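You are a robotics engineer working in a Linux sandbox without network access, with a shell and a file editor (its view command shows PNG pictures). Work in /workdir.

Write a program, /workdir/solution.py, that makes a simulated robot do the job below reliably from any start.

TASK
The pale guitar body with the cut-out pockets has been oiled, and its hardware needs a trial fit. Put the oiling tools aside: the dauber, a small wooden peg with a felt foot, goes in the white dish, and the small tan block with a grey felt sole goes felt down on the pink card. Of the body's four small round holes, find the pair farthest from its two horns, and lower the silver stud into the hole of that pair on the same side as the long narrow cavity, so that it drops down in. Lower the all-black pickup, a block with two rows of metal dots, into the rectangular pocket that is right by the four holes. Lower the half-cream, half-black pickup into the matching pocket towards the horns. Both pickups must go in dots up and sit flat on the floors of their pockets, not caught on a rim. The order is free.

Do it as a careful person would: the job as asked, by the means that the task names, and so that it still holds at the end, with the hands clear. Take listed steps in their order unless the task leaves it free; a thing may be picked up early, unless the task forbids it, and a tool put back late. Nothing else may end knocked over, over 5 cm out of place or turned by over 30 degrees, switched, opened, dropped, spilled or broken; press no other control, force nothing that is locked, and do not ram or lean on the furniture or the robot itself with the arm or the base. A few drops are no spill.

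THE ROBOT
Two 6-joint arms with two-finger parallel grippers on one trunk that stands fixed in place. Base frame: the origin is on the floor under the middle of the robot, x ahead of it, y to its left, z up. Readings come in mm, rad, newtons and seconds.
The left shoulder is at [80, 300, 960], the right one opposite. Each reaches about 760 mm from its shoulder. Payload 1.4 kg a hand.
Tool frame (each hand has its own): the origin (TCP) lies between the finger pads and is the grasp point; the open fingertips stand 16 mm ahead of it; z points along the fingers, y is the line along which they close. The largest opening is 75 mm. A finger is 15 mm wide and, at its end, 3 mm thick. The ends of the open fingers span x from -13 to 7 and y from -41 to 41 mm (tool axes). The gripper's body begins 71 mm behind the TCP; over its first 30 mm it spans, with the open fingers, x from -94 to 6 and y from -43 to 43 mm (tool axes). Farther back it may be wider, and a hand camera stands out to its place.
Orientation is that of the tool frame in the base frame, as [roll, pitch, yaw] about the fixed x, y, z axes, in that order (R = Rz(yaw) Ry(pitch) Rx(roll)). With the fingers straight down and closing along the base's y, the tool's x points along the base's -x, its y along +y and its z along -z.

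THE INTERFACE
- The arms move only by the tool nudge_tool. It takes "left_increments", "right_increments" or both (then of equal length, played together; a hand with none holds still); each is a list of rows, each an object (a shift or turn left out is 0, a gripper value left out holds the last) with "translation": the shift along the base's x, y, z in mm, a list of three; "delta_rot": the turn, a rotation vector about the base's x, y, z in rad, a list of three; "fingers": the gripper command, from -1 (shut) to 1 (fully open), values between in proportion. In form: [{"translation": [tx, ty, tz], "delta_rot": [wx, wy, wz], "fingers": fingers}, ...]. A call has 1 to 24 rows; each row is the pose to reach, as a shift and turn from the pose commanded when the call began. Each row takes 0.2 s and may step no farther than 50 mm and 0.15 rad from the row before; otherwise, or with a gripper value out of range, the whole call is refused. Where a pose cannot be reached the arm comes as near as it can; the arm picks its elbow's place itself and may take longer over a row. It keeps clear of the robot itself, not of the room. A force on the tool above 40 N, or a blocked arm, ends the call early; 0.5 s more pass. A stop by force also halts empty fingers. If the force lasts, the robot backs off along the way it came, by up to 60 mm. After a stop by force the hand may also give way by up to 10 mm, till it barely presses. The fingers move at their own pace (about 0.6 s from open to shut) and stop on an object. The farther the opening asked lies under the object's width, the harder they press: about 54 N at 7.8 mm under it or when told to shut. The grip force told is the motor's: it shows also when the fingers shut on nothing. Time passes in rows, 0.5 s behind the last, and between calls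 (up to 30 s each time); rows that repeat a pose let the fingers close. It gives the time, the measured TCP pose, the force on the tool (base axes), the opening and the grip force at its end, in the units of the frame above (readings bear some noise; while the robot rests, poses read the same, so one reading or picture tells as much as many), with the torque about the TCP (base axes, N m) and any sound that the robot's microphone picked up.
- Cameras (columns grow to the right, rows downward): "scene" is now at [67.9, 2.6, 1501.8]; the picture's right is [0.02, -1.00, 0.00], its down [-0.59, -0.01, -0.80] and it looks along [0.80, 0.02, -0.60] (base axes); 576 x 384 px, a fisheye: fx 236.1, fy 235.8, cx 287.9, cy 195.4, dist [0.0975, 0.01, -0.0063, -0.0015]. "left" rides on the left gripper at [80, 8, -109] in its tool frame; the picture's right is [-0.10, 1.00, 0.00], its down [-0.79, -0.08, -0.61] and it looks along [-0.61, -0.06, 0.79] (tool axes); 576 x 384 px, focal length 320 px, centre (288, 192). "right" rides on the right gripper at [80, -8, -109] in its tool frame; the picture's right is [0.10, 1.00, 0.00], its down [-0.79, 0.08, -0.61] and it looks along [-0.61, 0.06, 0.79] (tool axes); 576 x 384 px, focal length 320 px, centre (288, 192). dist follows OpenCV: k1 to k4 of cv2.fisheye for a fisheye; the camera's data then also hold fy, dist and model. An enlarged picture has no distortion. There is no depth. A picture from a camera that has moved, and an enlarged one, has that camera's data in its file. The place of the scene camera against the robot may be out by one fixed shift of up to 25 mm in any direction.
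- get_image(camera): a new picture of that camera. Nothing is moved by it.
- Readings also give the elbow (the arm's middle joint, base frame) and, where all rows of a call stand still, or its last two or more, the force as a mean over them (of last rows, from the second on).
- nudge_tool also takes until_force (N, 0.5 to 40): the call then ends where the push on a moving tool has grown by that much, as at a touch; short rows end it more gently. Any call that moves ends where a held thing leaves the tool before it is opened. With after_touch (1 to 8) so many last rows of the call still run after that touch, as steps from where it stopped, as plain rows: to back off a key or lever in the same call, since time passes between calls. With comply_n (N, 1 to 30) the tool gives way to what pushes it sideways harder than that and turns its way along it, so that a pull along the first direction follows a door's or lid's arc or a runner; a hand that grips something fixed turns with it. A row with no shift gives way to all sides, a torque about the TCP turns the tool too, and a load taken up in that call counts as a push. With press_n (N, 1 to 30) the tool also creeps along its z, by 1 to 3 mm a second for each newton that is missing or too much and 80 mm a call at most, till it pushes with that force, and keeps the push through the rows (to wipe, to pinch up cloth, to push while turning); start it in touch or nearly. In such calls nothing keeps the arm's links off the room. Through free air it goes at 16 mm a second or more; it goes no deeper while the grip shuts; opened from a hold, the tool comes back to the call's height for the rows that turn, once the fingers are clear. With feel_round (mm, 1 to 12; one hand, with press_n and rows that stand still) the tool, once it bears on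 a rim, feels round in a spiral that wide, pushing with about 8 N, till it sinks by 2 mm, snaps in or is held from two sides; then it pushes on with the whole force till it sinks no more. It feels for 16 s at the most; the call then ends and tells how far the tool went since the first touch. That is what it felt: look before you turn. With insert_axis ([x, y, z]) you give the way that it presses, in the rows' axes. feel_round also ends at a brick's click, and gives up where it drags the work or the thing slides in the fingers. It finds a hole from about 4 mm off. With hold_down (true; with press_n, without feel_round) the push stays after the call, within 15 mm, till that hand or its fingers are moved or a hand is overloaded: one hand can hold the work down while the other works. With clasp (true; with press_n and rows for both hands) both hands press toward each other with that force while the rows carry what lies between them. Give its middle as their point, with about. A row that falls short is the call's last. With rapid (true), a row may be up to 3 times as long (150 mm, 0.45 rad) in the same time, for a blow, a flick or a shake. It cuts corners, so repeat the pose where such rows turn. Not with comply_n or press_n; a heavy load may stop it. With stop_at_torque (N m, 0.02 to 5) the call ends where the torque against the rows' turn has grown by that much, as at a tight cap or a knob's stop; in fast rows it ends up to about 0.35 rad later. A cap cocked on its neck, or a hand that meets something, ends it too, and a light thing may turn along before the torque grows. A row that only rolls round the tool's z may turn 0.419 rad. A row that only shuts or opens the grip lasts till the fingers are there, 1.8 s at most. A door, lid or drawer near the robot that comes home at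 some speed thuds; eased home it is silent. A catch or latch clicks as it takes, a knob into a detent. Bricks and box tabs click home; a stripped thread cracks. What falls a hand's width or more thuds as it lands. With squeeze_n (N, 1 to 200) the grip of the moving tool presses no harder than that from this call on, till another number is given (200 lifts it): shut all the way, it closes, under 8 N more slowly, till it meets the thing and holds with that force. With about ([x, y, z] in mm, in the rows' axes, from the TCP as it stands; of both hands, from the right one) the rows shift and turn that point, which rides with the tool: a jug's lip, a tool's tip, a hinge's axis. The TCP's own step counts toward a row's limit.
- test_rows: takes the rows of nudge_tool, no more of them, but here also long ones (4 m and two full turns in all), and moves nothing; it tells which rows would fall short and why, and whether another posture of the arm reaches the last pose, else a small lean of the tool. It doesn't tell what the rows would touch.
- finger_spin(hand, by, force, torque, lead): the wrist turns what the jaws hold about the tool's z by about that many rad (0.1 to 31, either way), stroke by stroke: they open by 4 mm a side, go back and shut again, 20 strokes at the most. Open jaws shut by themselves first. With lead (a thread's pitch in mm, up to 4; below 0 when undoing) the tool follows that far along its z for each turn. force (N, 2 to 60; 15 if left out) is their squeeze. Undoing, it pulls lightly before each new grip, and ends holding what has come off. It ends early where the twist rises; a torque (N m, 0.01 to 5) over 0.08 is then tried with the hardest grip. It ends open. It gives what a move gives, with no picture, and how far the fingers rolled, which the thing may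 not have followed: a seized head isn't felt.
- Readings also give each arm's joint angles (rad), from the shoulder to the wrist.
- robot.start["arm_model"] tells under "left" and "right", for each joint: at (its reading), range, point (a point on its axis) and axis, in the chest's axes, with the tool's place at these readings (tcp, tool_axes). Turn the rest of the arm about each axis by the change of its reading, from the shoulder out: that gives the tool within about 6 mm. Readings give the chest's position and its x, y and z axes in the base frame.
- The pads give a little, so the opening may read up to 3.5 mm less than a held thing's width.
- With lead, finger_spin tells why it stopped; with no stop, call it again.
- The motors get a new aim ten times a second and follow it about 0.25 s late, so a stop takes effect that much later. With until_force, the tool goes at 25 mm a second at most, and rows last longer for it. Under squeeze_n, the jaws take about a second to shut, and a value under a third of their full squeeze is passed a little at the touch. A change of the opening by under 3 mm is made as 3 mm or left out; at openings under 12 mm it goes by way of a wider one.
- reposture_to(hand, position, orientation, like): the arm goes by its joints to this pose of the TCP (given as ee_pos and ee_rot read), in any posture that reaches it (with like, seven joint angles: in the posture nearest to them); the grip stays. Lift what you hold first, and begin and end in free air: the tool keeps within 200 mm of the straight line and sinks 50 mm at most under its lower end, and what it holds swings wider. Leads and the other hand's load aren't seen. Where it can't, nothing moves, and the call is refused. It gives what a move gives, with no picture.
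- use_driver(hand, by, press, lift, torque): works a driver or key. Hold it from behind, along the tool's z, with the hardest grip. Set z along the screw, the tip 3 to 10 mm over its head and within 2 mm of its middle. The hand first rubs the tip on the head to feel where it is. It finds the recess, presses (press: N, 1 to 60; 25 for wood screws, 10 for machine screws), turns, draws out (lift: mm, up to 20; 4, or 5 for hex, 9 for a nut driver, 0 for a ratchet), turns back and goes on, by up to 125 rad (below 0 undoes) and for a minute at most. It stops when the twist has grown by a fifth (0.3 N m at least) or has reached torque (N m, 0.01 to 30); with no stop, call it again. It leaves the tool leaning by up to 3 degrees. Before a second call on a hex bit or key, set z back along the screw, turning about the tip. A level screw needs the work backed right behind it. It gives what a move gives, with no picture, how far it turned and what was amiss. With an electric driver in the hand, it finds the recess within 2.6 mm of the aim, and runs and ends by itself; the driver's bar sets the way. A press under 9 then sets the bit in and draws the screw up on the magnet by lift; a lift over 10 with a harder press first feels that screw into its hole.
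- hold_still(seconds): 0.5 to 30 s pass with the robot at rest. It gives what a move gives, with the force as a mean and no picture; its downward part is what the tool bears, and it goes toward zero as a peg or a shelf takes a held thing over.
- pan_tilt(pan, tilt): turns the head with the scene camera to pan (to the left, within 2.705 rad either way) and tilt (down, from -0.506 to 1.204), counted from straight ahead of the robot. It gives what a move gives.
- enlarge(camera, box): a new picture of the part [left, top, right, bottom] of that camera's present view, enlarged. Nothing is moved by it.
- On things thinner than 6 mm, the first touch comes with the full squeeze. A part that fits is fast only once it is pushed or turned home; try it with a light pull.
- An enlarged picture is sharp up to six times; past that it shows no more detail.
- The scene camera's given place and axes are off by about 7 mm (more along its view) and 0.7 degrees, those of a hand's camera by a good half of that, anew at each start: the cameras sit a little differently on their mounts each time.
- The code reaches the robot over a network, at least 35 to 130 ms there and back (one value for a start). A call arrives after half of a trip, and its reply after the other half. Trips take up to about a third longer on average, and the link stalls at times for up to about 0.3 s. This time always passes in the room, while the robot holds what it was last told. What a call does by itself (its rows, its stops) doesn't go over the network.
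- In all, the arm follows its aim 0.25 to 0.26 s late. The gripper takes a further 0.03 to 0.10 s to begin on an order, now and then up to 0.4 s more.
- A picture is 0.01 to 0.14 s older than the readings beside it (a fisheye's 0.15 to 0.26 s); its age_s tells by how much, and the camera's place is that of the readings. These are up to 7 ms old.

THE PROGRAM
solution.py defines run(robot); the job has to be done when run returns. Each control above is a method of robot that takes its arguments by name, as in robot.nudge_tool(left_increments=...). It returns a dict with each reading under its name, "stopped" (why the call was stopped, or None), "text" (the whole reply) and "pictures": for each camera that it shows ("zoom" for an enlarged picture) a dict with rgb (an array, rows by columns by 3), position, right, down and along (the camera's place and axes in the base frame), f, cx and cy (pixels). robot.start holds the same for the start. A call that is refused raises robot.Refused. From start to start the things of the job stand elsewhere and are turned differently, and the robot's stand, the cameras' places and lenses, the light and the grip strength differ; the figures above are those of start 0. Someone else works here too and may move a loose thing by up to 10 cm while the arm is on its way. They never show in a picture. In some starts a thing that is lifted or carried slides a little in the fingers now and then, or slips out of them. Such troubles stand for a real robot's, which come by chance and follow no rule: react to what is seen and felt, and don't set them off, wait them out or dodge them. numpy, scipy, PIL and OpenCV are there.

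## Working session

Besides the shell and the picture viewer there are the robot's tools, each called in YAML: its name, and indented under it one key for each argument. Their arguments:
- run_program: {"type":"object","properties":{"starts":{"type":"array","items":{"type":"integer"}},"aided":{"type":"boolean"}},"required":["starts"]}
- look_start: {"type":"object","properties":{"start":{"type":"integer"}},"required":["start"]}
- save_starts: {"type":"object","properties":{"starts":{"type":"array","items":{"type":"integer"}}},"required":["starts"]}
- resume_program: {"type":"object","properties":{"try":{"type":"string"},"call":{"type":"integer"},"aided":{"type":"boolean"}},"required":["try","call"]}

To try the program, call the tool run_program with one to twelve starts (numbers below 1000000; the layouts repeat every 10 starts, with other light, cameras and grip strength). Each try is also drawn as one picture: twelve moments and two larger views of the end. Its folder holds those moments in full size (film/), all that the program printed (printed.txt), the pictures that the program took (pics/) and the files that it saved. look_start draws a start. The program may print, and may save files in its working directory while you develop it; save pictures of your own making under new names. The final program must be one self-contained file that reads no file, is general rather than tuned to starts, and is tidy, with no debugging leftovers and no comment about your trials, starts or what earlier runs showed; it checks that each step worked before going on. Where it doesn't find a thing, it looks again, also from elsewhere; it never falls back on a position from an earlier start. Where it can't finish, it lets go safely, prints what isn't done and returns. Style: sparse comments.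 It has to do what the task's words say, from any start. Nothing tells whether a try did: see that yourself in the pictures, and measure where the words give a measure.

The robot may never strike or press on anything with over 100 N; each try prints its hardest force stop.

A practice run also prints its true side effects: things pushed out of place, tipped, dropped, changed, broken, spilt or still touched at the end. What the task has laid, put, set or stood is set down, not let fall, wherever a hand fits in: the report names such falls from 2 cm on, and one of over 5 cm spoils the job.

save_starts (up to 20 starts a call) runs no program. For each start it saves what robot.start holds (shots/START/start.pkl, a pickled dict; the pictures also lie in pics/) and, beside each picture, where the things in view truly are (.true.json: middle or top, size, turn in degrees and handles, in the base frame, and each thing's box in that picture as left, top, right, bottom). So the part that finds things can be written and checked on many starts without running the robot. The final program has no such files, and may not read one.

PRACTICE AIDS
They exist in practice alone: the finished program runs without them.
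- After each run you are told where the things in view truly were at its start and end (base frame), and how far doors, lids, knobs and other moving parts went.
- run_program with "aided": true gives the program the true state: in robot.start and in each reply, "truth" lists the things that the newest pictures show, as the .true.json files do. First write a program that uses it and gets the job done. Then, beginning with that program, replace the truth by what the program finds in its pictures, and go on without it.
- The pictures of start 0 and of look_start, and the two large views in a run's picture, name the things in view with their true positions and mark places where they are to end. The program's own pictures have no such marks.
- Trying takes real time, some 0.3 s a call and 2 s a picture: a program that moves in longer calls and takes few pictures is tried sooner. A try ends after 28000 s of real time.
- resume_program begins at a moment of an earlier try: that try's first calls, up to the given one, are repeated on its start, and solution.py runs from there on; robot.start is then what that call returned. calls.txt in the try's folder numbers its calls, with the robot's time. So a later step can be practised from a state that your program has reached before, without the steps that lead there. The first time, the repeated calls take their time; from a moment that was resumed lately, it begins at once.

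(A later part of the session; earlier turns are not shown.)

```bash
cd /workdir; cat dev/parts/f_world.py dev/tracer.py
```

```text
# ---------------------------------------------------------------- what stands where

class World:
    """The bench as the head camera and the hand cameras see it."""

    CORNER, CELLS = np.array([320.0, -740.0]), (300, 740)  # the mapped area, 2 mm to the cell

    def __init__(self, robot):
        self.robot = robot
        self.things = make_things()
        self.dish = self.things[5]
        self.guitar = self.lens = self.plan = None
        self.pan, self.eye_errors = 0.0, {}
        cells = np.indices(self.CELLS).transpose(1, 2, 0)
        self.grid = np.dstack([self.CORNER + 2.0 * cells, np.full(self.CELLS, BENCH)])

    def ground(self, points):
        cell = np.clip(apply(inv(self.guitar), points)[..., :2] + 250.5, 0, 499).astype(int)
        return RELIEF[cell[..., 0], cell[..., 1]]

    def heights(self, margin, but=None):
        """Height map of the guitar and the known things, widened by the margin."""
        heights = self.ground(self.grid)
        for thing in self.things:
            if thing.T is not None and thing is not but:
                points = apply(thing.T, thing.shape.points)
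                corners = ((points[:, :2] - self.CORNER)[:, ::-1] / 2).round().astype(np.int32)
                patch = cv2.fillConvexPoly(np.zeros_like(heights), cv2.convexHull(corners), points[:, 2].max())
                heights = np.maximum(heights, patch)
        return widened(heights, margin / 2)

    def cell(self, points):
        cell = np.clip((points[..., :2] - self.CORNER) / 2 + 0.5, 0, np.array(self.CELLS) - 1).astype(int)
        return cell[..., 0], cell[..., 1]

    def clearance(self, heights, points):
        return (points[..., 2] - heights[self.cell(points)]).min()

    def guitar_model(self, view, T):
        tall = [apply(thing.T, thing.shape.points) for thing in self.things if thing.T is not None]
        hidden = view.cover([apply(T @ inv(self.guitar), points) for points in tall if points[:, 2].max() > TOP + 3])
        return Edges(view, T, *GUITAR_EDGES, hidden)

    def model(self, thing, near):
        """A thing's edges, less those that the guitar or other things hide while it stands near that pose."""
        def edges(view, T):
            points, directions, shades = thing.shape.outline(view, T)
            camera = T @ inv(near)
            eye, at = inv(camera)[:3, 3], apply(near, points)
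            rays = at[:, None] + unit(eye - at)[:, None] * np.arange(5.0, 120, 4)[:, None]
            seen = (self.ground(rays) < rays[..., 2] + 1).all(1)
            if self.dish.T is not None and thing is not self.dish:
                wall = np.abs(np.linalg.norm(rays[..., :2] - self.dish.T[:2, 3], axis=2) - 35) < 3
                seen &= ~(wall & (rays[..., 2] < BENCH + DISH_HEIGHT)).any(1)
            distance = np.linalg.norm((near[:3, 3] - eye)[:2])
            before = [apply(camera @ other.T, other.shape.points) for other in self.things
                      if other.T is not None and other is not thing and other.grips
                      and (np.linalg.norm((other.T[:3, 3] - eye)[:2]) < distance - 15 or other.T[2, 3] > near[2, 3] + 1)]
            return Edges(view, T, points[seen], directions[seen], shades[seen], view.cover(before))
        return edges

    # ---- head camera

    @property
    def eye_error(self):
        return self.eye_errors.get(self.pan, np.eye(4))

    def aim_head(self, pan):
        self.pan = pan
        self.robot.pan_tilt(pan=pan, tilt=0.8)
        self.lens = self.robot.get_image(camera="scene")["pictures"]["scene"]

    def head_view(self, centre, reach):
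        """Enlarged picture of the head camera round a point."""
        lens = self.lens
        eye = View(lens).told @ self.eye_error
        seen = apply(inv(eye), centre)
        K = np.array([[lens["f"], 0, lens["cx"]], [0, lens["fy"], lens["cy"]], [0, 0, 1]])
        middle = cv2.fisheye.distortPoints((seen[:2] / seen[2]).reshape(1, 1, 2), K, np.array(lens["dist"]))[0, 0]
        half = max(1.05 * lens["f"] * reach / np.linalg.norm(seen), 36)
        middle = np.clip(middle, half, np.array(lens["rgb"].shape[1::-1]) - half)
        reply = self.robot.enlarge(camera="scene", box=[int(v) for v in np.r_[middle - half, middle + half]])
        return View(reply["pictures"]["zoom"])

    def take_tiles(self):
        return [self.head_view(np.array([580.0, y, BENCH]), 270) for y in (-150, 150, -480, 480)]

    def plan_view(self, tiles):
        """The tiles joined into one picture that looks straight down, a millimetre of bench to the pixel."""
        eye = tiles[0].told @ self.eye_error
        strips = []
        for first in range(0, 2 * self.CELLS[0] + 60, 60):
            x, y = np.mgrid[first:first + 60, :2 * self.CELLS[1]] + self.CORNER[:, None, None]
            seen = apply(inv(eye), np.dstack([x, y, np.full(x.shape, BENCH)]))
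            total, weights = 0, 1e-6
            for tile in tiles:
                pixels = tile.pixels(seen)
                weight = np.clip(np.minimum(pixels, tile.size - 1 - pixels).min(-1), 0, None)[..., None] ** 4
                total, weights = total + weight * tile.sample(tile.rgb, pixels), weights + weight
            strips.append(np.uint8(total / weights + 0.5))
        cy, cx = eye[:2, 3] - self.CORNER + 0.5
        view = View({"rgb": np.vstack(strips), "f": eye[2, 3] - BENCH, "cx": cx, "cy": cy, "position": eye[:3, 3],
                     "right": [0, 1, 0], "down": [1, 0, 0], "along": [0, 0, -1]})
        logs = np.log(cv2.GaussianBlur(view.rgb.astype(np.float32), (0, 0), 0.8) + 8)
        tint = np.dstack([logs[..., 1], logs[..., 0] - logs[..., 1], logs[..., 2] - logs[..., 1]])
        view.tint = tint - np.median(tint[140:420:4, 140:-140:4], (0, 1))
        return view

    def match_guitar(self, plan):
        """Rough pose of the guitar, from sliding and turning its outline over the plan view."""
        cells = self.grid[::2, ::2] + [0, 0, TOP - BENCH]
        light = plan.sample(cv2.GaussianBlur(plan.tint[..., 0], (0, 0), 4), plan.pixels(apply(inv(plan.told), cells)))
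        slope = np.dstack(np.gradient(light))
        slope = cv2.GaussianBlur(slope / (np.linalg.norm(slope, axis=2, keepdims=True) + 0.03), (0, 0), 1.2)
        slope = np.pad(slope, ((60, 60), (60, 60), (0, 0)))
        matches = []
        for yaw in np.arange(0, 360, 4) * DEG:
            points, directions = (part @ turn(yaw * UP).T for part in GUITAR_EDGES[:2])
            pattern = np.zeros((121, 121, 2), np.float32)
            np.add.at(pattern, tuple((points[:, :2].T / 4 + 60.5).astype(int)), np.cross(directions, UP)[:, :2])
            merit = cv2.matchTemplate(slope, pattern, cv2.TM_CCORR)
            matches.append((merit.max(), pose(cells[np.unravel_index(merit.argmax(), merit.shape)], yaw * UP)))
        return max(matches, key=lambda match: match[0])[1]

    def survey(self):
        """Looks over the whole bench. At each new pan the guitar, level and of known size, corrects the camera."""
        tiles = self.take_tiles()
        eye, before = tiles[0].told @ self.eye_error, self.guitar
        for anew in (before is None, True):
            guess = self.match_guitar(self.plan_view(tiles)) if anew else before
            camera, shift = (0.02, 10) if self.pan in self.eye_errors else (1, 3 if anew else 0.1)
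            prior = spread([20 * camera] * 3, [0.7 * DEG * camera] * 3,
                           [shift, shift, 0.01], [1e-5, 1e-5, min(shift, 4) * DEG])
            found = fit(tiles[:2], self.guitar_model, lambda x: inv(nudged(eye, x[:6])) @ nudged(guess, x[6:]),
                        prior, [14, 14, 10, 10, 8, 6, 4, 3, 2])
            if found.share > 0.7:
                break
        else:
            raise Failed("the guitar body is not to be seen")
        self.eye_errors[self.pan] = inv(tiles[0].told) @ nudged(eye, found.x[:6])
        self.guitar = nudged(guess, found.x[6:])
        self.plan = self.plan_view(tiles)
        for thing in self.things:
            if thing.T is not None and thing.T[2, 3] > BENCH + 8:  # it rides on the guitar
                thing.T = self.guitar @ inv(before) @ thing.T

    def candidates(self, thing, count):
        """Poses at which the plan view has the thing's colours, the likeliest first."""
        plan, step = self.plan, 1 if thing.foot < 10 else 2
        likeness = {tint: np.exp(-0.5 * (((plan.tint - np.float32(TINTS[tint][0])) / np.float32(TINTS[tint][1])) ** 2).sum(2))
                    for _, tint, _ in thing.probes}
        spots = np.dstack([self.grid[..., :2], widened(self.ground(self.grid), thing.foot / 2)])[::step, ::step]
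        seen = apply(inv(plan.told), spots).astype(np.float32)
        turns = [turn(yaw * UP) for yaw in np.arange(0, max(thing.period, DEG), 15 * DEG)]
        merit = np.zeros((len(turns), *spots.shape[:2]), np.float32)
        for (k, R), (points, tint, weight) in itertools.product(enumerate(turns), thing.probes):
            for offset in np.float32(points @ R.T @ plan.told[:3, :3]):
                merit[k] += weight / len(points) * plan.sample(likeness[tint], plan.pixels(seen + offset))
        best, found = merit.max(0), []
        for _ in range(count):
            at = np.unravel_index(best.argmax(), best.shape)
            found.append((best[at], pose(spots[at], turns[merit[(slice(None), *at)].argmax()])))
            best[np.linalg.norm(spots[..., :2] - spots[at][:2], axis=2) < 20] = -1
        return found

    def refine(self, thing, T, view, eye, reach=6):
        """The thing's pose on its support near T, and the share of its edges that the view shows there."""
        scale = view.f / np.linalg.norm(T[:3, 3] - eye[:3, 3])
        prior = spread([reach, reach, 0.1], [1e-4, 1e-4, 8 * DEG if thing.period else 1e-4])
        found = fit([view], self.model(thing, T), lambda x: inv(eye) @ nudged(T, x), prior, [6, 6, 4, 4, 3, 2],
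                    (int(reach * scale) + 2, 2))
        return nudged(T, found.x), found.share * (found.hits > 12)

    def inspect(self, thing, T):
        view = self.head_view(T[:3, 3], 90)
        return self.refine(thing, T, view, view.told @ self.eye_error)

    def search(self, thing):
        rated = []
        for merit, T in self.candidates(thing, 5):
            T, share = self.refine(thing, T, self.plan, self.plan.told)
            if merit > 0.2 and share > 0.4:
                rated.append((merit + 2 * share, T))
        rated.sort(key=lambda entry: -entry[0])
        return self.confirm(thing, [T for _, T in rated], 0.6)

    def confirm(self, thing, guesses, least):
        """Sets the thing's pose by the first guess that a close look bears out."""
        thing.T = None
        for guess in guesses:
            T, share = self.inspect(thing, guess)
            if share > least:
                thing.T = T
                return True
        return False

    def review(self, seats):
        """Finds each thing where it was or belongs, else anywhere on the bench, also with the head turned aside."""
        missing = list(self.things)
        for pan in (0.0, 0.3, -0.3):
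            self.aim_head(pan)
            try:
                self.survey()
            except Failed as why:
                print(why)
                continue
            for thing in list(missing):
                known = [thing.T] if thing.T is not None else []
                seat = [self.guitar @ seats[thing]] if thing in seats else []
                sunk = known and seat and np.linalg.norm((known[0] - seat[0])[:3, 3]) < 8  # its outline lies in shadow
                if self.confirm(thing, known, 0.55 if sunk else 0.7) or self.confirm(thing, seat, 0.65) \
                        or self.search(thing):
                    missing.remove(thing)
            if not missing:
                break
        for thing in missing:
            print(f"the {thing.name} is not to be seen")
            thing.T = None

    # ---- hand cameras

    def hand_view(self, arm, points=None):
        """A picture of the hand's camera, enlarged round the points if there are any."""
        if points is None:
            view = View(self.robot.get_image(camera=arm.side)["pictures"][arm.side])
        else:
            pixels = arm.lens.pixels(apply(inv(arm.tool @ arm.mount), points))
            low, high = pixels.min(0), pixels.max(0)
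            half = arm.lens.size / 2 * np.clip(((high - low + 36) / arm.lens.size).max(), 0.2, 1)
            middle = np.clip((low + high) / 2, half, arm.lens.size - half)
            reply = self.robot.enlarge(camera=arm.side, box=[int(v) for v in np.r_[middle - half, middle + half]])
            view = View(reply["pictures"]["zoom"])
        view.hidden = view.cover([apply(inv(arm.mount), solid) for solid in hand_solids(arm.gap)], int(view.f / 120))
        return view

    def sight(self, arm, views, model, T, prior, reach):
        """Fits a model standing near T together with the arm's errors. Returns its pose, or None if it isn't there."""
        reading = views[0].told @ inv(arm.told_mount)
        arm.arrive(reading)
        corrected, screws, n = arm.corrector(reading), arm.screws(reading), len(arm.error)

        def search(cov, twist):
            return best_fit(views, model, lambda x: inv(corrected(arm.error + x[:n]) @ arm.mount) @ nudged(T, x[n:]),
                            block_diag(cov, prior), (reach, 3), np.r_[np.zeros(n - 6), twist, np.zeros(6)])
        found = search(arm.cov, np.zeros(6))
        if found.share < 0.7:  # the wrist may have settled otherwise than it reads
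            loose = screws * np.array([[0.2], [0.2], [0.3], [1.5], [1], [1]]) * DEG
            cov = arm.cov + block_diag(np.zeros((n - 6, n - 6)), loose.T @ loose + spread([3] * 3, [0] * 3))
            roll = np.r_[0, 0, 0, views[0].told[:3, 2]]
            twists = np.outer((0, 2, -2), screws[3]) if arm.calibrated else np.outer((3, -3, 6, -6), roll)
            other = max((search(cov, twist * DEG) for twist in twists), key=lambda result: result.hits)
            found = other if other.hits > 1.1 * found.hits else found
        if found.share < 0.55 or found.hits < 25:
            return None
        arm.error, arm.cov = arm.error + found.x[:n], found.cov[:n, :n]
        return nudged(T, found.x[n:])

    def sight_guitar(self, arm, views, reach=18):
        prior = spread([0.2] * 3, [0.05 * DEG] * 3)
        return self.sight(arm, views, self.guitar_model, self.guitar, prior, reach) is not None

    def sight_thing(self, arm, thing, view, reach):
        prior = spread([reach / 2, reach / 2, 0.5], [0.2 * DEG, 0.2 * DEG, 6 * DEG if thing.period else 1e-4])
        distance = np.linalg.norm(thing.T[:3, 3] - (arm.tool @ arm.mount)[:3, 3])
        T = self.sight(arm, [view], self.model(thing, thing.T), thing.T, prior, int(reach * view.f / distance))
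        if T is not None:
            thing.T = pose([*T[:2, 3], thing.T[2, 3]], turn_between(thing.T, T)[2] * UP) @ pose(rot=thing.T[:3, :3])
        return T is not None

    def sight_held(self, arm, view):
        """Measures how the thing lies in the fingers: between the pads it can only slide and swing."""
        thing, pivot = arm.held, pose(PAD)
        own = inv(pivot) @ arm.first_hold
        prior = spread([2, 0.5, 2], np.array([1.2, 2, 1.2]) * DEG)
        model = self.model(thing, arm.tool @ arm.hold)
        found = max((best_fit([view], model, lambda x: inv(arm.mount) @ nudged(pivot, x) @ own, prior,
                              (int(8 * view.f / 140), 3), twist_between(pivot, hold @ inv(own)))
                     for hold in (arm.hold, arm.first_hold)), key=lambda result: result.hits)
        if found.share < 0.5 or found.hits < 25:
            raise Failed(f"the {thing.name} does not lie in the fingers as it should")
        arm.hold = nudged(pivot, found.x) @ own
        thing.T = arm.tool @ arm.hold

    def sight_seated(self, arm, thing, play):
        """Measures how high and how level a thing lies in an opening that leaves it so much play."""
        view = self.hand_view(arm, apply(thing.T, 1.3 * thing.shape.points))
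        self.sight_guitar(arm, [self.hand_view(arm), view])
        prior = spread([play, play, 3], [play * DEG] * 3)
        T = self.sight(arm, [view], self.model(thing, thing.T), thing.T, prior, int(view.f / 30))
        if T is not None:
            thing.T = T

    def calibrate(self, arm):
        """Finds the hand's camera against its own fingers, then the arm's errors against the guitar."""
        offset = self.guitar[:3, 3] - arm.shoulder
        at = arm.shoulder + unit(offset * [1, 1, 0]) * min(np.linalg.norm(offset[:2]) - 150, 470)
        for height in (110, 80, 140):
            arm.move(arm.eased(pose([*at[:2], TOP + height], hand_axes(arm.azimuth(at), 25 * DEG))), gap=75)
            view = self.hand_view(arm)
            hidden, view.hidden = view.hidden, np.zeros_like(view.hidden)
            edges = finger_edges(arm.gap)
            found = fit([view], lambda v, T: Edges(v, T, *edges), lambda x: inv(nudged(arm.told_mount, x)),
                        spread([5] * 3, [0.4 * DEG] * 3), [20, 20, 14, 10, 8, 6, 4, 3, 2], (20, 2))
            if found.share > 0.6:
                arm.mount, view.hidden = nudged(arm.told_mount, found.x), hidden
                if self.sight_guitar(arm, [view], 66):
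                    arm.calibrated = True
                    return
        raise Failed(f"the {arm.side} hand's camera does not find its bearings")


# ======== development trace (not part of the final program)
import functools, pickle as _pk, time as _time, traceback as _tb
np.set_printoptions(precision=1, suppress=True, linewidth=200)
_log = open("trace.txt", "w", buffering=1)
_n = [0]
_rec = []
def _say(*a):
    print(*a, file=_log)
_fit = fit
def fit(views, model, place, prior, reaches, shift=None, start=None):
    r = _fit(views, model, place, prior, reaches, shift, start)
    _last[:] = [views, model, place(r.x), r, place(np.zeros(len(r.x)))]
    if _best[0] is None or r.hits > _best[0][3].hits: _best[0] = list(_last)
    return r
_last = []; _best = [None]
def _shot(tag):
    if _best[0] is None: return ""
    views, model, T, r, T0 = _best[0]
    ims = []
    for v in views[:2]:
        im = v.rgb[..., ::-1].copy()
        for TT, c in ((T0, (255, 128, 0)), (T, (0, 0, 255))):
            e = model(v, TT)
            for u in e.pixels[::1 if TT is T else 3]: cv2.circle(im, (int(u[0] * 16), int(u[1] * 16)), 9, c, -1, cv2.LINE_AA, 4)
        ims.append(im)
    _n[0] += 1
    if tag != "inspect" or r.share < 0.8: cv2.imwrite("fit_%03d_%s.jpg" % (_n[0], tag), np.hstack(ims), [1, 88])
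    d = twist_between(T0, T)
    return "#%d share %.2f hits %d moved(cam) %s %s" % (_n[0], r.share, r.hits, d[:3], d[3:] / DEG)
def _pack(v):
    if isinstance(v, View): return ("view", cv2.imencode(".png", v.rgb)[1].tobytes(), v.f, v.centre, v.told, cv2.imencode(".png", v.hidden)[1].tobytes())
    if isinstance(v, Thing): return ("thing", v.name)
    if isinstance(v, Arm): return ("arm", v.side, {k: _pack(getattr(v, k)) for k in ("told_mount", "mount", "error", "cov", "last_look", "play", "held", "hold", "first_hold", "lens")}, {k: x for k, x in v.state.items() if k != "pictures"})
    if isinstance(v, list): return [_pack(x) for x in v]
    return v
def _snap(name, w, a, k):
    _pk.dump(dict(name=name, guitar=w.guitar, eye_error=w.eye_error, things={t.name: t.T for t in w.things}, args=[_pack(x) for x in a], kw=k), open("snap_%03d.pkl" % (_n[0] + 1), "wb"))
def _wrap(cls, name, after):
    f = getattr(cls, name)
    @functools.wraps(f)
    def g(self, *a, **k):
        if name.startswith(("sight_", "inspect", "survey")): _best[0] = None
        out = err = None
        if name.startswith("sight_"): _snap(name, self, a, k)
        try:
            out = f(self, *a, **k); return out
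        except Exception as e:
            err = e; raise
        finally:
            try: after(self, a, k, out, err)
            except Exception: _say("trace error", _tb.format_exc())
    setattr(cls, name, g)
_W = [None]
def _rel(T):
    T = inv(_W[0].guitar) @ T
    return "%s yaw %.1f lean %.1f" % (T[:3, 3], bearing(T[:, 0]) / DEG, lean_of(T) / DEG)
def _tool(arm, T=None):
    T = inv(_W[0].guitar) @ (arm.tool if T is None else T)
    return "%s head %.1f tilt %.1f roll %.1f" % (T[:3, 3], bearing(T[:, 1]) / DEG - 90, np.arccos(-T[2, 2]) / DEG, np.arcsin(T[2, 1]) / DEG)
_wrap(World, "survey", lambda s, a, k, o, e: (_W.__setitem__(0, s), _say("survey", _shot("survey"), s.guitar[:3, 3] if s.guitar is not None else None, e or "")))
_wrap(World, "inspect", lambda s, a, k, o, e: _say("inspect", a[0].name, _shot("inspect"), _rel(o[0]) if o else e))
_wrap(World, "sight_guitar", lambda s, a, k, o, e: (_say("  guitar", o, _shot("guitar"), "tool", _tool(a[0])), _rec.append((a[0].side, o, a[0].last_look, a[0].corrected(a[0].last_look), _best[0][3].hits if _best[0] else 0)), _pk.dump(_rec, open("looks.pkl", "wb"))))
_wrap(World, "sight_thing", lambda s, a, k, o, e: _say("  thing", a[1].name, _shot("thing"), _rel(a[1].T), o, e or ""))
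_wrap(World, "sight_held", lambda s, a, k, o, e: _say("  held", _shot("held"), _rel(a[0].tool @ a[0].hold), "pad in thing", apply(inv(a[0].hold), PAD), e or ""))
_wrap(World, "calibrate", lambda s, a, k, o, e: _say("calibrated", a[0].side, twist_between(a[0].told_mount, a[0].mount)[:3], a[0].error[:3], a[0].error[11:14], a[0].error[14:17] / DEG, e or ""))
_wrap(Arm, "send", lambda s, a, k, o, e: _say("    send", s.side[0], len(a[0]), "t", s.state["time_s"], "miss", twist_between(a[0][-1], s.reading)[:3], "gap", s.gap, "F", s.state[s.side + "_contact_force"], "room %.2f" % s.posture(s.reading)[1], _tool(s) if _W[0] else "", s.state["stopped"] or "", [l for l in s.state["text"].split("\n") if "sound" in l or "short" in l or "reach" in l] or ""))
_wrap(Job, "choose", lambda s, a, k, o, e: _say("choose", a[0].name, e or (o[0].arm.side, "%.1f %.1f" % (o[0].cost, o[1].cost if o[1] else 0), _tool(o[0].arm, o[0].tool), o[1] and _tool(o[0].arm, o[1].tool), o[2] is not None and _rel(o[2]))))
for _name in ("take", "put", "put_back", "insert_pickup", "start_stud", "press_home", "set_down"):
    _wrap(Job, _name, lambda s, a, k, o, e, _name=_name: _say(_name, e or "ok"))
_wrap(World, "sight_seated", lambda s, a, k, o, e: _say("seated", a[1].name, _shot("seated"), a[1].T is not None and _rel(a[1].T)))
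def _look(s, a, k, o, e):
    arm, goal = a
    if arm.held is None or e: return
    T = arm.tool @ arm.hold; eye = (arm.tool @ arm.mount)[:3, 3]
    r = unit((T[:3, 3] - eye) * [1, 1, 0]); m = twist_between(goal, T)
    _say("LOOK", arm.held.name[:6], "along %.2f across %.2f over %.2f" % (m[:3] @ r, m[:3] @ np.cross(UP, r), m[2]), "rot", m[3:] / DEG, "elev %.0f" % (np.arcsin(unit(eye - T[:3, 3])[2]) / DEG), "slide", twist_between(pose(PAD), arm.hold @ inv(arm.first_hold) @ pose(PAD)) / [1, 1, 1, DEG, DEG, DEG])
_wrap(Job, "look", _look)
_wrap(Arm, "press", lambda s, a, k, o, e: _say("PRESS", np.round(a[:2], 1), "F", s.state[s.side + "_contact_force"], s.state["stopped"] or "", e or ""))
_wrap(Job, "hover", lambda s, a, k, o, e: _say("HOVER", o, e or ""))
def _truth(s, a, k, o, e):
    r = s.robot.get_image(camera=a[0].side) if "truth" in s.robot.start else {}
    t = r.get("truth")
    if t:
        if isinstance(t, dict): t = sum((v if isinstance(v, list) else [v] for v in t.values()), [])
        _say("TRUE", [(x["name"], x.get("centre") or x.get("top"), x.get("tilt")) for x in t if x["name"] in ("bridge stud", "lower tailpiece hole")])
_wrap(Job, "sunk", _truth)
_print = print
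def print(*a, **k):
    _print(*a, **k)
    if "file" not in k: _print("PRINT", *a, file=_log)
```

```bash
cd /workdir; cat dev/parts/c_vision.py dev/parts/d_models.py; cat dev/summ.py
```

```text
# ---------------------------------------------------------------- pictures and edge fitting

class View:
    """One pinhole picture, prepared for edge search."""

    def __init__(self, picture):
        self.rgb = np.ascontiguousarray(picture["rgb"], np.uint8)
        self.f = float(picture["f"])
        self.centre = np.array([picture["cx"], picture["cy"]]) - 0.5
        self.size = np.array(self.rgb.shape[1::-1])
        u, _, v = np.linalg.svd(np.array([picture["right"], picture["down"], picture["along"]]).T)
        self.told = pose(picture["position"], u @ v)
        lab = cv2.cvtColor(self.rgb.astype(np.float32) / 255, cv2.COLOR_RGB2Lab)
        self.lab = np.dstack([cv2.GaussianBlur(lab[..., 0], (0, 0), 0.8), cv2.GaussianBlur(lab[..., 1:], (0, 0), 1.3)])
        self.hidden = np.zeros(self.rgb.shape[:2], np.uint8)

    def pixels(self, points):
        return self.centre + self.f * points[..., :2] / np.maximum(points[..., 2:], 5.0)

    def rays(self, pixels):
        pixels = np.atleast_2d(pixels)
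        return np.c_[(pixels - self.centre) / self.f, np.ones(len(pixels))]

    def inside(self, pixels, margin=4):
        return ((pixels >= margin) & (pixels < self.size - 1 - margin)).all(-1)

    def sample(self, image, pixels):
        pixels = pixels.astype(np.float32)
        return cv2.remap(image, pixels[..., 0], pixels[..., 1], cv2.INTER_LINEAR, borderMode=cv2.BORDER_REPLICATE)

    def cover(self, solids, margin=3):
        """Mask of convex solids given in the camera's frame."""
        mask = np.zeros(self.rgb.shape[:2], np.uint8)
        for solid in solids:
            solid = solid[solid[:, 2] > 10]
            if len(solid) > 2:
                corners = np.clip(self.pixels(solid), -9999, 9999).round().astype(np.int32)
                cv2.fillConvexPoly(mask, cv2.convexHull(corners), 1)
        return cv2.dilate(mask, np.ones((2 * margin + 1,) * 2, np.uint8))


class Edges:
    """Edge points of a model in one view; the outside lies to the left of each direction in the picture.

    A point's shade is the Lab change expected on the way out, or zero where any change will do.
    """

    def __init__(self, view, T, points, directions, shades, hidden=None):
        seen = apply(T, points)
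        pixels = view.pixels(seen)
        keep = view.inside(pixels) & (seen[:, 2] > 20)
        at = pixels[keep].round().astype(int)
        free = view.hidden[at[:, 1], at[:, 0]] == 0
        keep[keep] = free if hidden is None else free & (hidden[at[:, 1], at[:, 0]] == 0)
        self.view, self.points, self.shades, self.pixels = view, points[keep], shades[keep], pixels[keep]
        ahead = unit(view.pixels(apply(T, self.points + 0.05 * directions[keep])) - self.pixels)
        self.normals = np.c_[ahead[:, 1], -ahead[:, 0]]

    def motions(self, T):
        """How each point's pixel moves with a twist of the model in the camera's axes."""
        seen = apply(T, self.points)
        shift = np.zeros((len(seen), 2, 3))
        shift[:, 0, 0] = shift[:, 1, 1] = 1
        shift[:, :, 2] = -seen[:, :2] / seen[:, 2:]
        shift *= self.view.f / seen[:, 2, None, None]
        return np.dstack([shift, np.cross((seen - T[:3, 3])[:, None], shift)])

    def strength(self, change):
        expected = np.einsum("n...c,nc->n...", change, self.shades)
        free = ~self.shades.any(1)
        expected[free] = np.linalg.norm(change[free] * [1, 1.5, 1.5], axis=-1)
        return expected

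    def search(self, reach):
        """Distance along each normal to the likeliest edge, and that edge's contrast."""
        steps = np.arange(-reach - 1, reach + 1.01, 0.5)
        line = self.pixels[:, None] + self.normals[:, None] * steps[:, None]
        side = self.normals[:, None, ::-1] * [1, -1]
        profile = sum(self.view.sample(self.view.lab, line + k * side) for k in (-1.2, 0, 1.2)) / 3
        slope, steps = self.strength(profile[:, 2:] - profile[:, :-2]), steps[2:-2]
        before, here, after = slope[:, :-2], slope[:, 1:-1], slope[:, 2:]
        merit = np.where((here > before) & (here >= after), np.clip(here, 0, 10), 0)
        merit = merit * np.exp(-0.5 * (steps / reach) ** 2)
        best = np.arange(len(merit)), merit.argmax(1)
        a, b, c = before[best], here[best], after[best]
        offset = np.clip(0.25 * (a - c) / np.minimum(a - 2 * b + c, -1e-6), -0.5, 0.5)
        return steps[best[1]] + offset, np.where(merit[best] > 0, b, 0)

    def best_shift(self, reach, step):
        """The picture shift that lays these edges best on the picture's own."""
        if len(self.points) < 8:
            return np.zeros(2)
        smooth = cv2.GaussianBlur(self.view.lab, (0, 0), 0.6 * step)
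        grid = np.arange(-(reach // step), reach // step + 1) * step
        shifts = np.array(list(itertools.product(grid, grid)), float)
        spots = self.pixels[:, None] + shifts
        across = 0.5 * step * self.normals[:, None]
        change = self.view.sample(smooth, spots + across) - self.view.sample(smooth, spots - across)
        across = across[..., ::-1] * [1, -1]
        lengthwise = self.view.sample(smooth, spots + across) - self.view.sample(smooth, spots - across)
        slope = self.strength(change)
        merit = slope / (np.abs(slope) + 2 * np.linalg.norm(lengthwise, axis=-1) + 1.5)
        merit = (merit * self.view.inside(spots) * (self.view.sample(self.view.hidden, spots) == 0)).mean(0)
        return shifts[merit.argmax()]


Fit = namedtuple("Fit", "x cov share hits")


def fit(views, model, place, prior, reaches, shift=None, start=None):
    """Finds the parameters x, with the prior N(0, prior), that lay a model's edges on pictures of one camera.

    place(x) is the model's pose in the camera's frame; shift = (reach, step) first slides it over the first picture.
    """
    x = np.zeros(len(prior)) if start is None else np.array(start, float)
    known = np.linalg.inv(prior)
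    T = place(x)
    twists = np.array([twist_between(T, place(x + d)) / d.sum() for d in np.diag(1e-3 * np.sqrt(np.diag(prior)))]).T
    if shift:
        edges = model(views[0], T)
        goal = edges.pixels + edges.best_shift(*shift)
        for _ in range(3 if len(goal) else 0):
            T = place(x)
            J = edges.motions(T).reshape(-1, 6) @ twists
            miss = (goal - views[0].pixels(apply(T, edges.points))).ravel()
            weight = 2.0 / len(goal)
            x = x + np.linalg.solve(known + weight * J.T @ J, weight * J.T @ miss - known @ x)
    for least in reaches:
        T = place(x)
        A, b, hits, count = known.copy(), -known @ x, 0, 0
        for view in views:
            edges = model(view, T)
            if len(edges.points) < 3:
                continue
            scale = view.f / apply(T, edges.points)[:, 2]
            reach = max(least, round(0.7 * np.median(scale)))
            miss, contrast = edges.search(reach)
            J = np.einsum("nij,ni->nj", edges.motions(T), edges.normals) @ twists
            trust = (contrast > 0.8) * np.minimum(contrast / 4, 1) / (1 + (3 * miss / reach) ** 2) ** 2
            # Neighbouring points share their errors, so many of them count no more than a few dozen.
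            weight = trust / (0.15 * reach ** 2) * min(1, 60 / len(miss))
            A += J.T @ (J * weight[:, None])
            b += J.T @ (weight * miss)
            hits += int(((contrast > 1.2) & (np.abs(miss) < np.maximum(1.3, 0.5 * scale))).sum())
            count += len(miss)
        x = x + np.linalg.solve(A, b)
    return Fit(x, np.linalg.inv(A), hits / max(count, 1), hits)


def best_fit(views, model, place, prior, shift, start=None):
    """Tries nearer and wider searches, with and without sliding first, till one finds most of the edges."""
    near = [8, 8, 6, 4, 4, 3, 2]
    fits = []
    for reaches, slide in itertools.product((near, [24, 24, 20, 16, 12, 12] + near), (shift, None)):
        fits.append(fit(views, model, place, prior, reaches, slide, start))
        if fits[-1].share > 0.8:
            break
    return max(fits, key=lambda found: found.hits)


class Shape:
    """A thing as convex solids, each with the shade of its outline, and marks that show from above."""

    def __init__(self, solids, marks=()):
        self.solids = [solid for solid, _ in solids]
        self.shades = [shade for _, shade in solids]
        self.marks = marks
        self.points = np.vstack(self.solids)

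    def outline(self, view, T):
        hulls = []
        for solid in self.solids:
            pixels = view.pixels(apply(T, solid)).astype(np.float32)
            order = cv2.convexHull(pixels, clockwise=False, returnPoints=False)[:, 0]
            hulls.append((solid[order], pixels[order]))
        spacing = max(0.5, 3.0 * T[2, 3] / view.f)
        found = []
        for k, ((corners, _), shade) in enumerate(zip(hulls, self.shades)):
            if shade is None:
                continue
            points, directions = along(closed(corners), spacing)
            pixels = view.pixels(apply(T, points))
            keep = np.ones(len(points), bool)
            for _, other in hulls[:k] + hulls[k + 1:]:
                sides = unit(np.roll(other, -1, 0) - other)
                offset = pixels[:, None] - other
                keep &= (sides[:, 0] * offset[..., 1] - sides[:, 1] * offset[..., 0]).min(1) < 0.3
            found.append((points[keep], directions[keep], np.tile(shade, (keep.sum(), 1))))
        eye = inv(T)[:3, 3]
        for line, shade in self.marks:
            if unit(eye - line[0])[2] > 0.25:
                points, directions = along(closed(line[::-1]), spacing)
                found.append((points, directions, np.tile(shade, (len(points), 1))))
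        return [np.vstack(column).astype(float) for column in zip(*found)]


# ---------------------------------------------------------------- the things of the job, each in its own frame

BENCH, TOP, FLOOR = 900.0, 942.0, 924.0  # heights of the bench, the guitar's top and its pickup pockets' floors
DISH_HEIGHT = 36.3
ANY, LIGHTER, DARKER = (0, 0, 0), (1, 0, 0), (-1, 0, 0)

# Edge of the guitar's top face in tenths of a millimetre; the horns point along -y, the long cavity lies at -x.
CONTOUR = np.array([pair.split(",") for pair in """
1004,-2159 1043,-2138 1079,-2111 1100,-2090 1136,-2043 1157,-2003 1179,-1948 1193,-1890 1203,-1816 1204,-1741
1198,-1667 1187,-1608 1156,-1493 1098,-1340 1001,-1122 980,-1066 959,-995 939,-893 931,-803 932,-744 942,-655 967,-554
998,-470 1029,-402 1086,-297 1231,-54 1319,102 1394,248 1438,342 1503,509 1540,622 1584,780 1609,882 1632,1014
1644,1117 1646,1207 1639,1311 1623,1399 1595,1499 1543,1623 1485,1727 1395,1846 1333,1910 1287,1948 1226,1991
1161,2028 1107,2054 1010,2090 909,2119 763,2146 644,2159 510,2168 331,2171 123,2167 -100,2169 -500,2155 -653,2138
-756,2123 -844,2104 -972,2066 -1056,2034 -1110,2009 -1163,1981 -1226,1941 -1274,1906 -1342,1847 -1394,1794 -1432,1748
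-1475,1687 -1535,1584 -1578,1489 -1602,1419 -1618,1361 -1639,1244 -1645,1169 -1646,1095 -1643,1020 -1630,902 -1604,770
-1555,598 -1495,446 -1421,299 -1337,159 -1278,72 -1127,-132 -1061,-231 -1025,-296 -993,-363 -978,-405 -962,-463
-955,-507 -953,-581 -958,-641 -967,-685 -997,-784 -1059,-936 -1079,-992 -1094,-1050 -1105,-1109 -1108,-1183
-1104,-1243 -1086,-1315 -1057,-1383 -1025,-1434 -985,-1478 -963,-1497 -912,-1529 -884,-1539 -830,-1450 -771,-1383
-725,-1345 -688,-1320 -647,-1301 -605,-1287 -531,-1277 -487,-1281 -443,-1291 -402,-1309 -366,-1335 -336,-1368
-314,-1407 -303,-1412 -301,-1397 -317,-1234 -328,-1223 -370,-1208 -383,-1200 -389,-1187 -402,-1128 -413,-1119
-442,-1111 -468,-1097 -528,-1092 -587,-1100 -615,-1109 -653,-1132 -721,-1190 -749,-1200 -808,-1208 -837,-1202
-893,-1182 -935,-1139 -950,-1114 -957,-1055 -953,-1025 -924,-957 -868,-909 -797,-885 -784,-878 -775,-866 -770,-852
-769,-345 -772,-301 -884,-8 -931,68 -942,78 -1034,127 -1053,150 -1141,450 -1157,474 -1213,525 -1227,550 -1246,607
-1232,740 -1233,770 -1319,1055 -1319,1070 -1308,1098 -1266,1160 -1244,1179 -1088,1230 -1058,1233 -1044,1229 -984,1185
-973,1174 -960,1148 -644,122 -633,94 -624,82 -611,75 -597,71 -567,69 -552,72 -526,85 -454,104 -445,116 -420,202
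-411,214 -398,221 -383,224 273,239 303,236 315,229 325,217 331,188 329,128 336,116 379,105 391,96 399,83 401,68 401,9
396,-20 385,-31 372,-37 342,-41 329,-49 323,-153 317,-166 305,-176 292,-181 262,-184 -423,-202 -498,-198 -572,-210
-585,-217 -595,-228 -602,-257 -604,-734 -598,-748 -588,-759 -575,-766 -441,-777 -292,-778 -39,-769 274,-767 304,-769
318,-774 329,-784 335,-798 339,-827 339,-872 346,-885 390,-893 404,-899 415,-909 421,-923 425,-952 424,-1012 420,-1026
411,-1038 398,-1045 383,-1048 353,-1048 343,-1057 340,-1146 327,-1173 315,-1182 300,-1185 241,-1182 226,-1186
224,-1201 228,-1305 228,-1663 231,-1678 247,-1680 306,-1676 351,-1677 454,-1690 512,-1705 568,-1725 662,-1771
723,-1814 768,-1853 808,-1897 853,-1956 883,-2008 907,-2062 925,-2119 933,-2163 946,-2171 961,-2173
""".split()], float) / 10
HOLES = np.array([[-47.0, 85.6], [34.4, 87.3], [-42.6, 41.5], [31.1, 49.3]])
HOLE_RADIUS = 4.9

# Seen edges of one finger in the tool's frame, with y counted outward from its pad.
FINGER = np.array([[5.99, 25.02, -53.7], [5.78, 7.59, -11.8], [5.62, 2.79, 15.63], [5.27, 0, 15.07], [-5.99, 0, 15.0],
                   [-26.58, 0.24, -9.74]])


def guitar_edges(step):
    rims = [closed(ring(HOLE_RADIUS, 0, hole)[::-1]) for hole in HOLES]
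    lines = [along(closed(np.c_[CONTOUR, np.zeros(len(CONTOUR))]), step)] + [along(rim, step / 2) for rim in rims]
    points, directions = (np.vstack(column) for column in zip(*lines))
    return points, -directions, np.tile(DARKER, (len(points), 1)).astype(float)


GUITAR_EDGES = guitar_edges(3.0)
BRIDGE_POCKET = pose((-5.4, 1.3, FLOOR - TOP), 0.5 * DEG * UP)
NECK_POCKET = pose((-4.2, -97.2, FLOOR - TOP), 0.4 * DEG * UP)
STUD_HOLE = pose((-47.0, 84.4, 916 - TOP))


def guitar_relief():
    """Heights over the guitar's own frame, a millimetre to the cell, with its origin at cell (250, 250)."""
    top = cv2.fillPoly(np.zeros((500, 500), np.uint8), [(CONTOUR[:, ::-1] + 250).round().astype(np.int32)], 1)
    body = cv2.morphologyEx(top, cv2.MORPH_CLOSE, cv2.getStructuringElement(cv2.MORPH_ELLIPSE, (61, 61)))
    relief = np.where(body, 911.0, BENCH)
    relief[208:284, 230:274] = relief[210:285, 131:174] = FLOOR
    relief[219:274, 72:162] = 911.0
    return np.where(top, TOP, relief).astype(np.float32)


RELIEF = guitar_relief()

# Tints against the bench's colour (logarithms of green, red over green, blue over green) and their spreads.
TINTS = {"orange": ((-0.6, 0.21, -0.46), (0.5, 0.09, 0.11)), "tan": ((-0.05, 0.08, -0.22), (0.25, 0.05, 0.07)),
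         "white": ((-0.15, -0.09, 0.06), (0.25, 0.035, 0.035)), "pink": ((-0.08, 0.2, 0.24), (0.4, 0.12, 0.08)),
         "black": ((-1.0, -0.11, 0.11), (0.6, 0.05, 0.05)), "cream": ((0.2, -0.08, -0.04), (0.25, 0.07, 0.045)),
         "chrome": ((-0.5, -0.09, 0.06), (0.7, 0.045, 0.045)), "steel": ((-0.5, -0.01, -0.01), (0.22, 0.06, 0.06))}
WOOD = (0.3, -0.3, -0.9)


class Thing:
    """period: the turn about its upright after which it looks the same (0 if round). probes: (points, tint, weight).

    grips: (heading in its own frame, width, distance short of its middle), taken at grip_height.
    """

    def __init__(self, name, shape, probes, period, foot, grips=(), grip_height=0.0):
        self.name, self.shape, self.probes, self.period, self.foot = name, shape, probes, period, foot
        self.grips, self.grip_height = grips, grip_height
        self.T = None


def pickup(name, half):
    dots = [(ring(2.4, 18.4, (9.93 * i, y), 10), ANY) for i in np.arange(6) - 2.5 for y in (-8.65, 8.65)]
    bobbins = [(slab(65.7, 16.7, 8.35, 15.8, 18.4, y), shade)
               for y, shade in ((-8.7, LIGHTER), (8.7, LIGHTER if half == "black" else ANY))]
    rows = [box((-27, -10, 10, 27), (4 * side, 13 * side), [18.4]) for side in (-1, 1)]
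    probes = [(rows[0], "black", 0.5), (rows[1], half, 0.5), (rows[1], "cream" if half == "black" else "black", -0.7),
              (rounded(96, 66, 25, 18.4)[::2], "black", -1.3)]
    return Thing(name, Shape([(slab(66, 33.5, 6.8, 1.6, 15.8), LIGHTER)] + bobbins, dots), probes,
                 np.pi if half == "black" else 2 * np.pi, 12, ((0, 34, 0), (0, 34, 14), (np.pi / 2, 66, 0)), 19.5)


def make_things():
    stud = Shape([(lathe((3.9, 0), (4.55, 1), (4.55, 24.9)), ANY), (lathe((3.2, 24.9), (3.2, 31.8)), ANY),
                  (lathe((6.45, 31.8), (6.45, 34.6), (3.7, 36.5)), ANY)])
    dauber = Shape([(lathe((13, 0), (13, 10)), ANY), (lathe((13, 10), (13, 17.7), (11.4, 20.5), (7.7, 25.7)), WOOD),
                    (lathe((7, 25.7), (8.95, 59.8), (5.2, 63.8)), WOOD)])
    block = Shape([(slab(60, 40, 1.5, 0, 6), ANY),
                   (np.vstack([slab(52.5, 31.5, 0.5, 6, 32), slab(59.2, 38.2, 3.2, 10, 28)]), WOOD)])
    dish = Shape([(lathe((26.4, 0), (36, 31)), ANY), (lathe((37.9, 31), (37.9, DISH_HEIGHT)), None)],
                 [(ring(37.4, DISH_HEIGHT, count=48), (-0.8, 0.3, 0.5))])
    card = Shape([(slab(127, 76, 0.5, 0.5, 1.8), (0, -0.8, 0.6))])
    return (
        Thing("dauber", dauber, [(box([0], [0], (22, 32, 42, 52, 62)), "orange", 1),
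                                 (box([0], (-18, 18), (40, 60)), "orange", -1)], 0, 0, ((0, 17.5, 0),), 53),
        Thing("felt block", block, [(box((-22, 0, 22), (-12, 12), [32]), "tan", 1),
                                    (np.vstack([box((-38, 38), (-12, 12), [32]), box([0], (-28, 28), [32])]), "tan", -1)],
              np.pi, 12, ((0, 39, 0), (np.pi / 2, 59, 0)), 23),
        pickup("cream and black pickup", "cream"),
        pickup("black pickup", "black"),
        Thing("stud", stud, [(box([0], [0], (4, 9, 14, 19)), "steel", 0.5), (ring(3, 36, count=4), "chrome", 0.5),
                             (box([0], (-10, 10), (10, 20)), "steel", -0.4), (ring(11, 36, count=6), "chrome", -0.5)],
              0, 0, ((0, 13, 0),), 33.2),
        Thing("white dish", dish, [(np.vstack([ring(12, 36, count=4), ring(27, 36, count=8)]), "white", 1),
                                   (ring(50, 36, count=8), "white", -1)], 0, 12),
        Thing("pink card", card, [(box((-55, 0, 55), (-30, 30), [2]), "pink", 1),
                                  (box((-75, 0, 75), (-50, 50), [2]), "pink", -1)], np.pi, 12))
import sys,glob,re
for d in sorted(sum((glob.glob(f'/workdir/runs/{a}*') for a in sys.argv[1:]),[])):
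    t=open(d+'/trace.txt').read().split('\n')
    print('==',d.split('/')[-1])
    out=[];hov=0
    for l in t:
        if l.startswith('choose'):
            m=re.match(r"choose (\S+).*?\('(\w)\w+', '([^']*)'.*?tilt ([\d.]+)",l)
            out.append('\n  '+(f"{m[1]} {m[2]} [{m[3]}] t{m[4]}"+('' if l.endswith('False)') else ' RELAY') if m else l))
        elif l.startswith('PRINT'): out.append('<'+l[6:]+'>')
        elif l.startswith('PRESS'): out.append('P'+re.match(r'PRESS \[ *([\d.]+)',l)[1].rstrip('.')+('!' if 'stopped' in l else ''))
        elif l.startswith('HOVER'): out.append('H' if 'True' in l else 'h')
        elif l.startswith('seated'): out.append('S'+(re.search(r'(\[[^\]]*\]) yaw \S+ (lean \S+)',l).expand(r'\1\2') if 'yaw' in l else 'x'))
    print(' '.join(out).lstrip('\n'))
```

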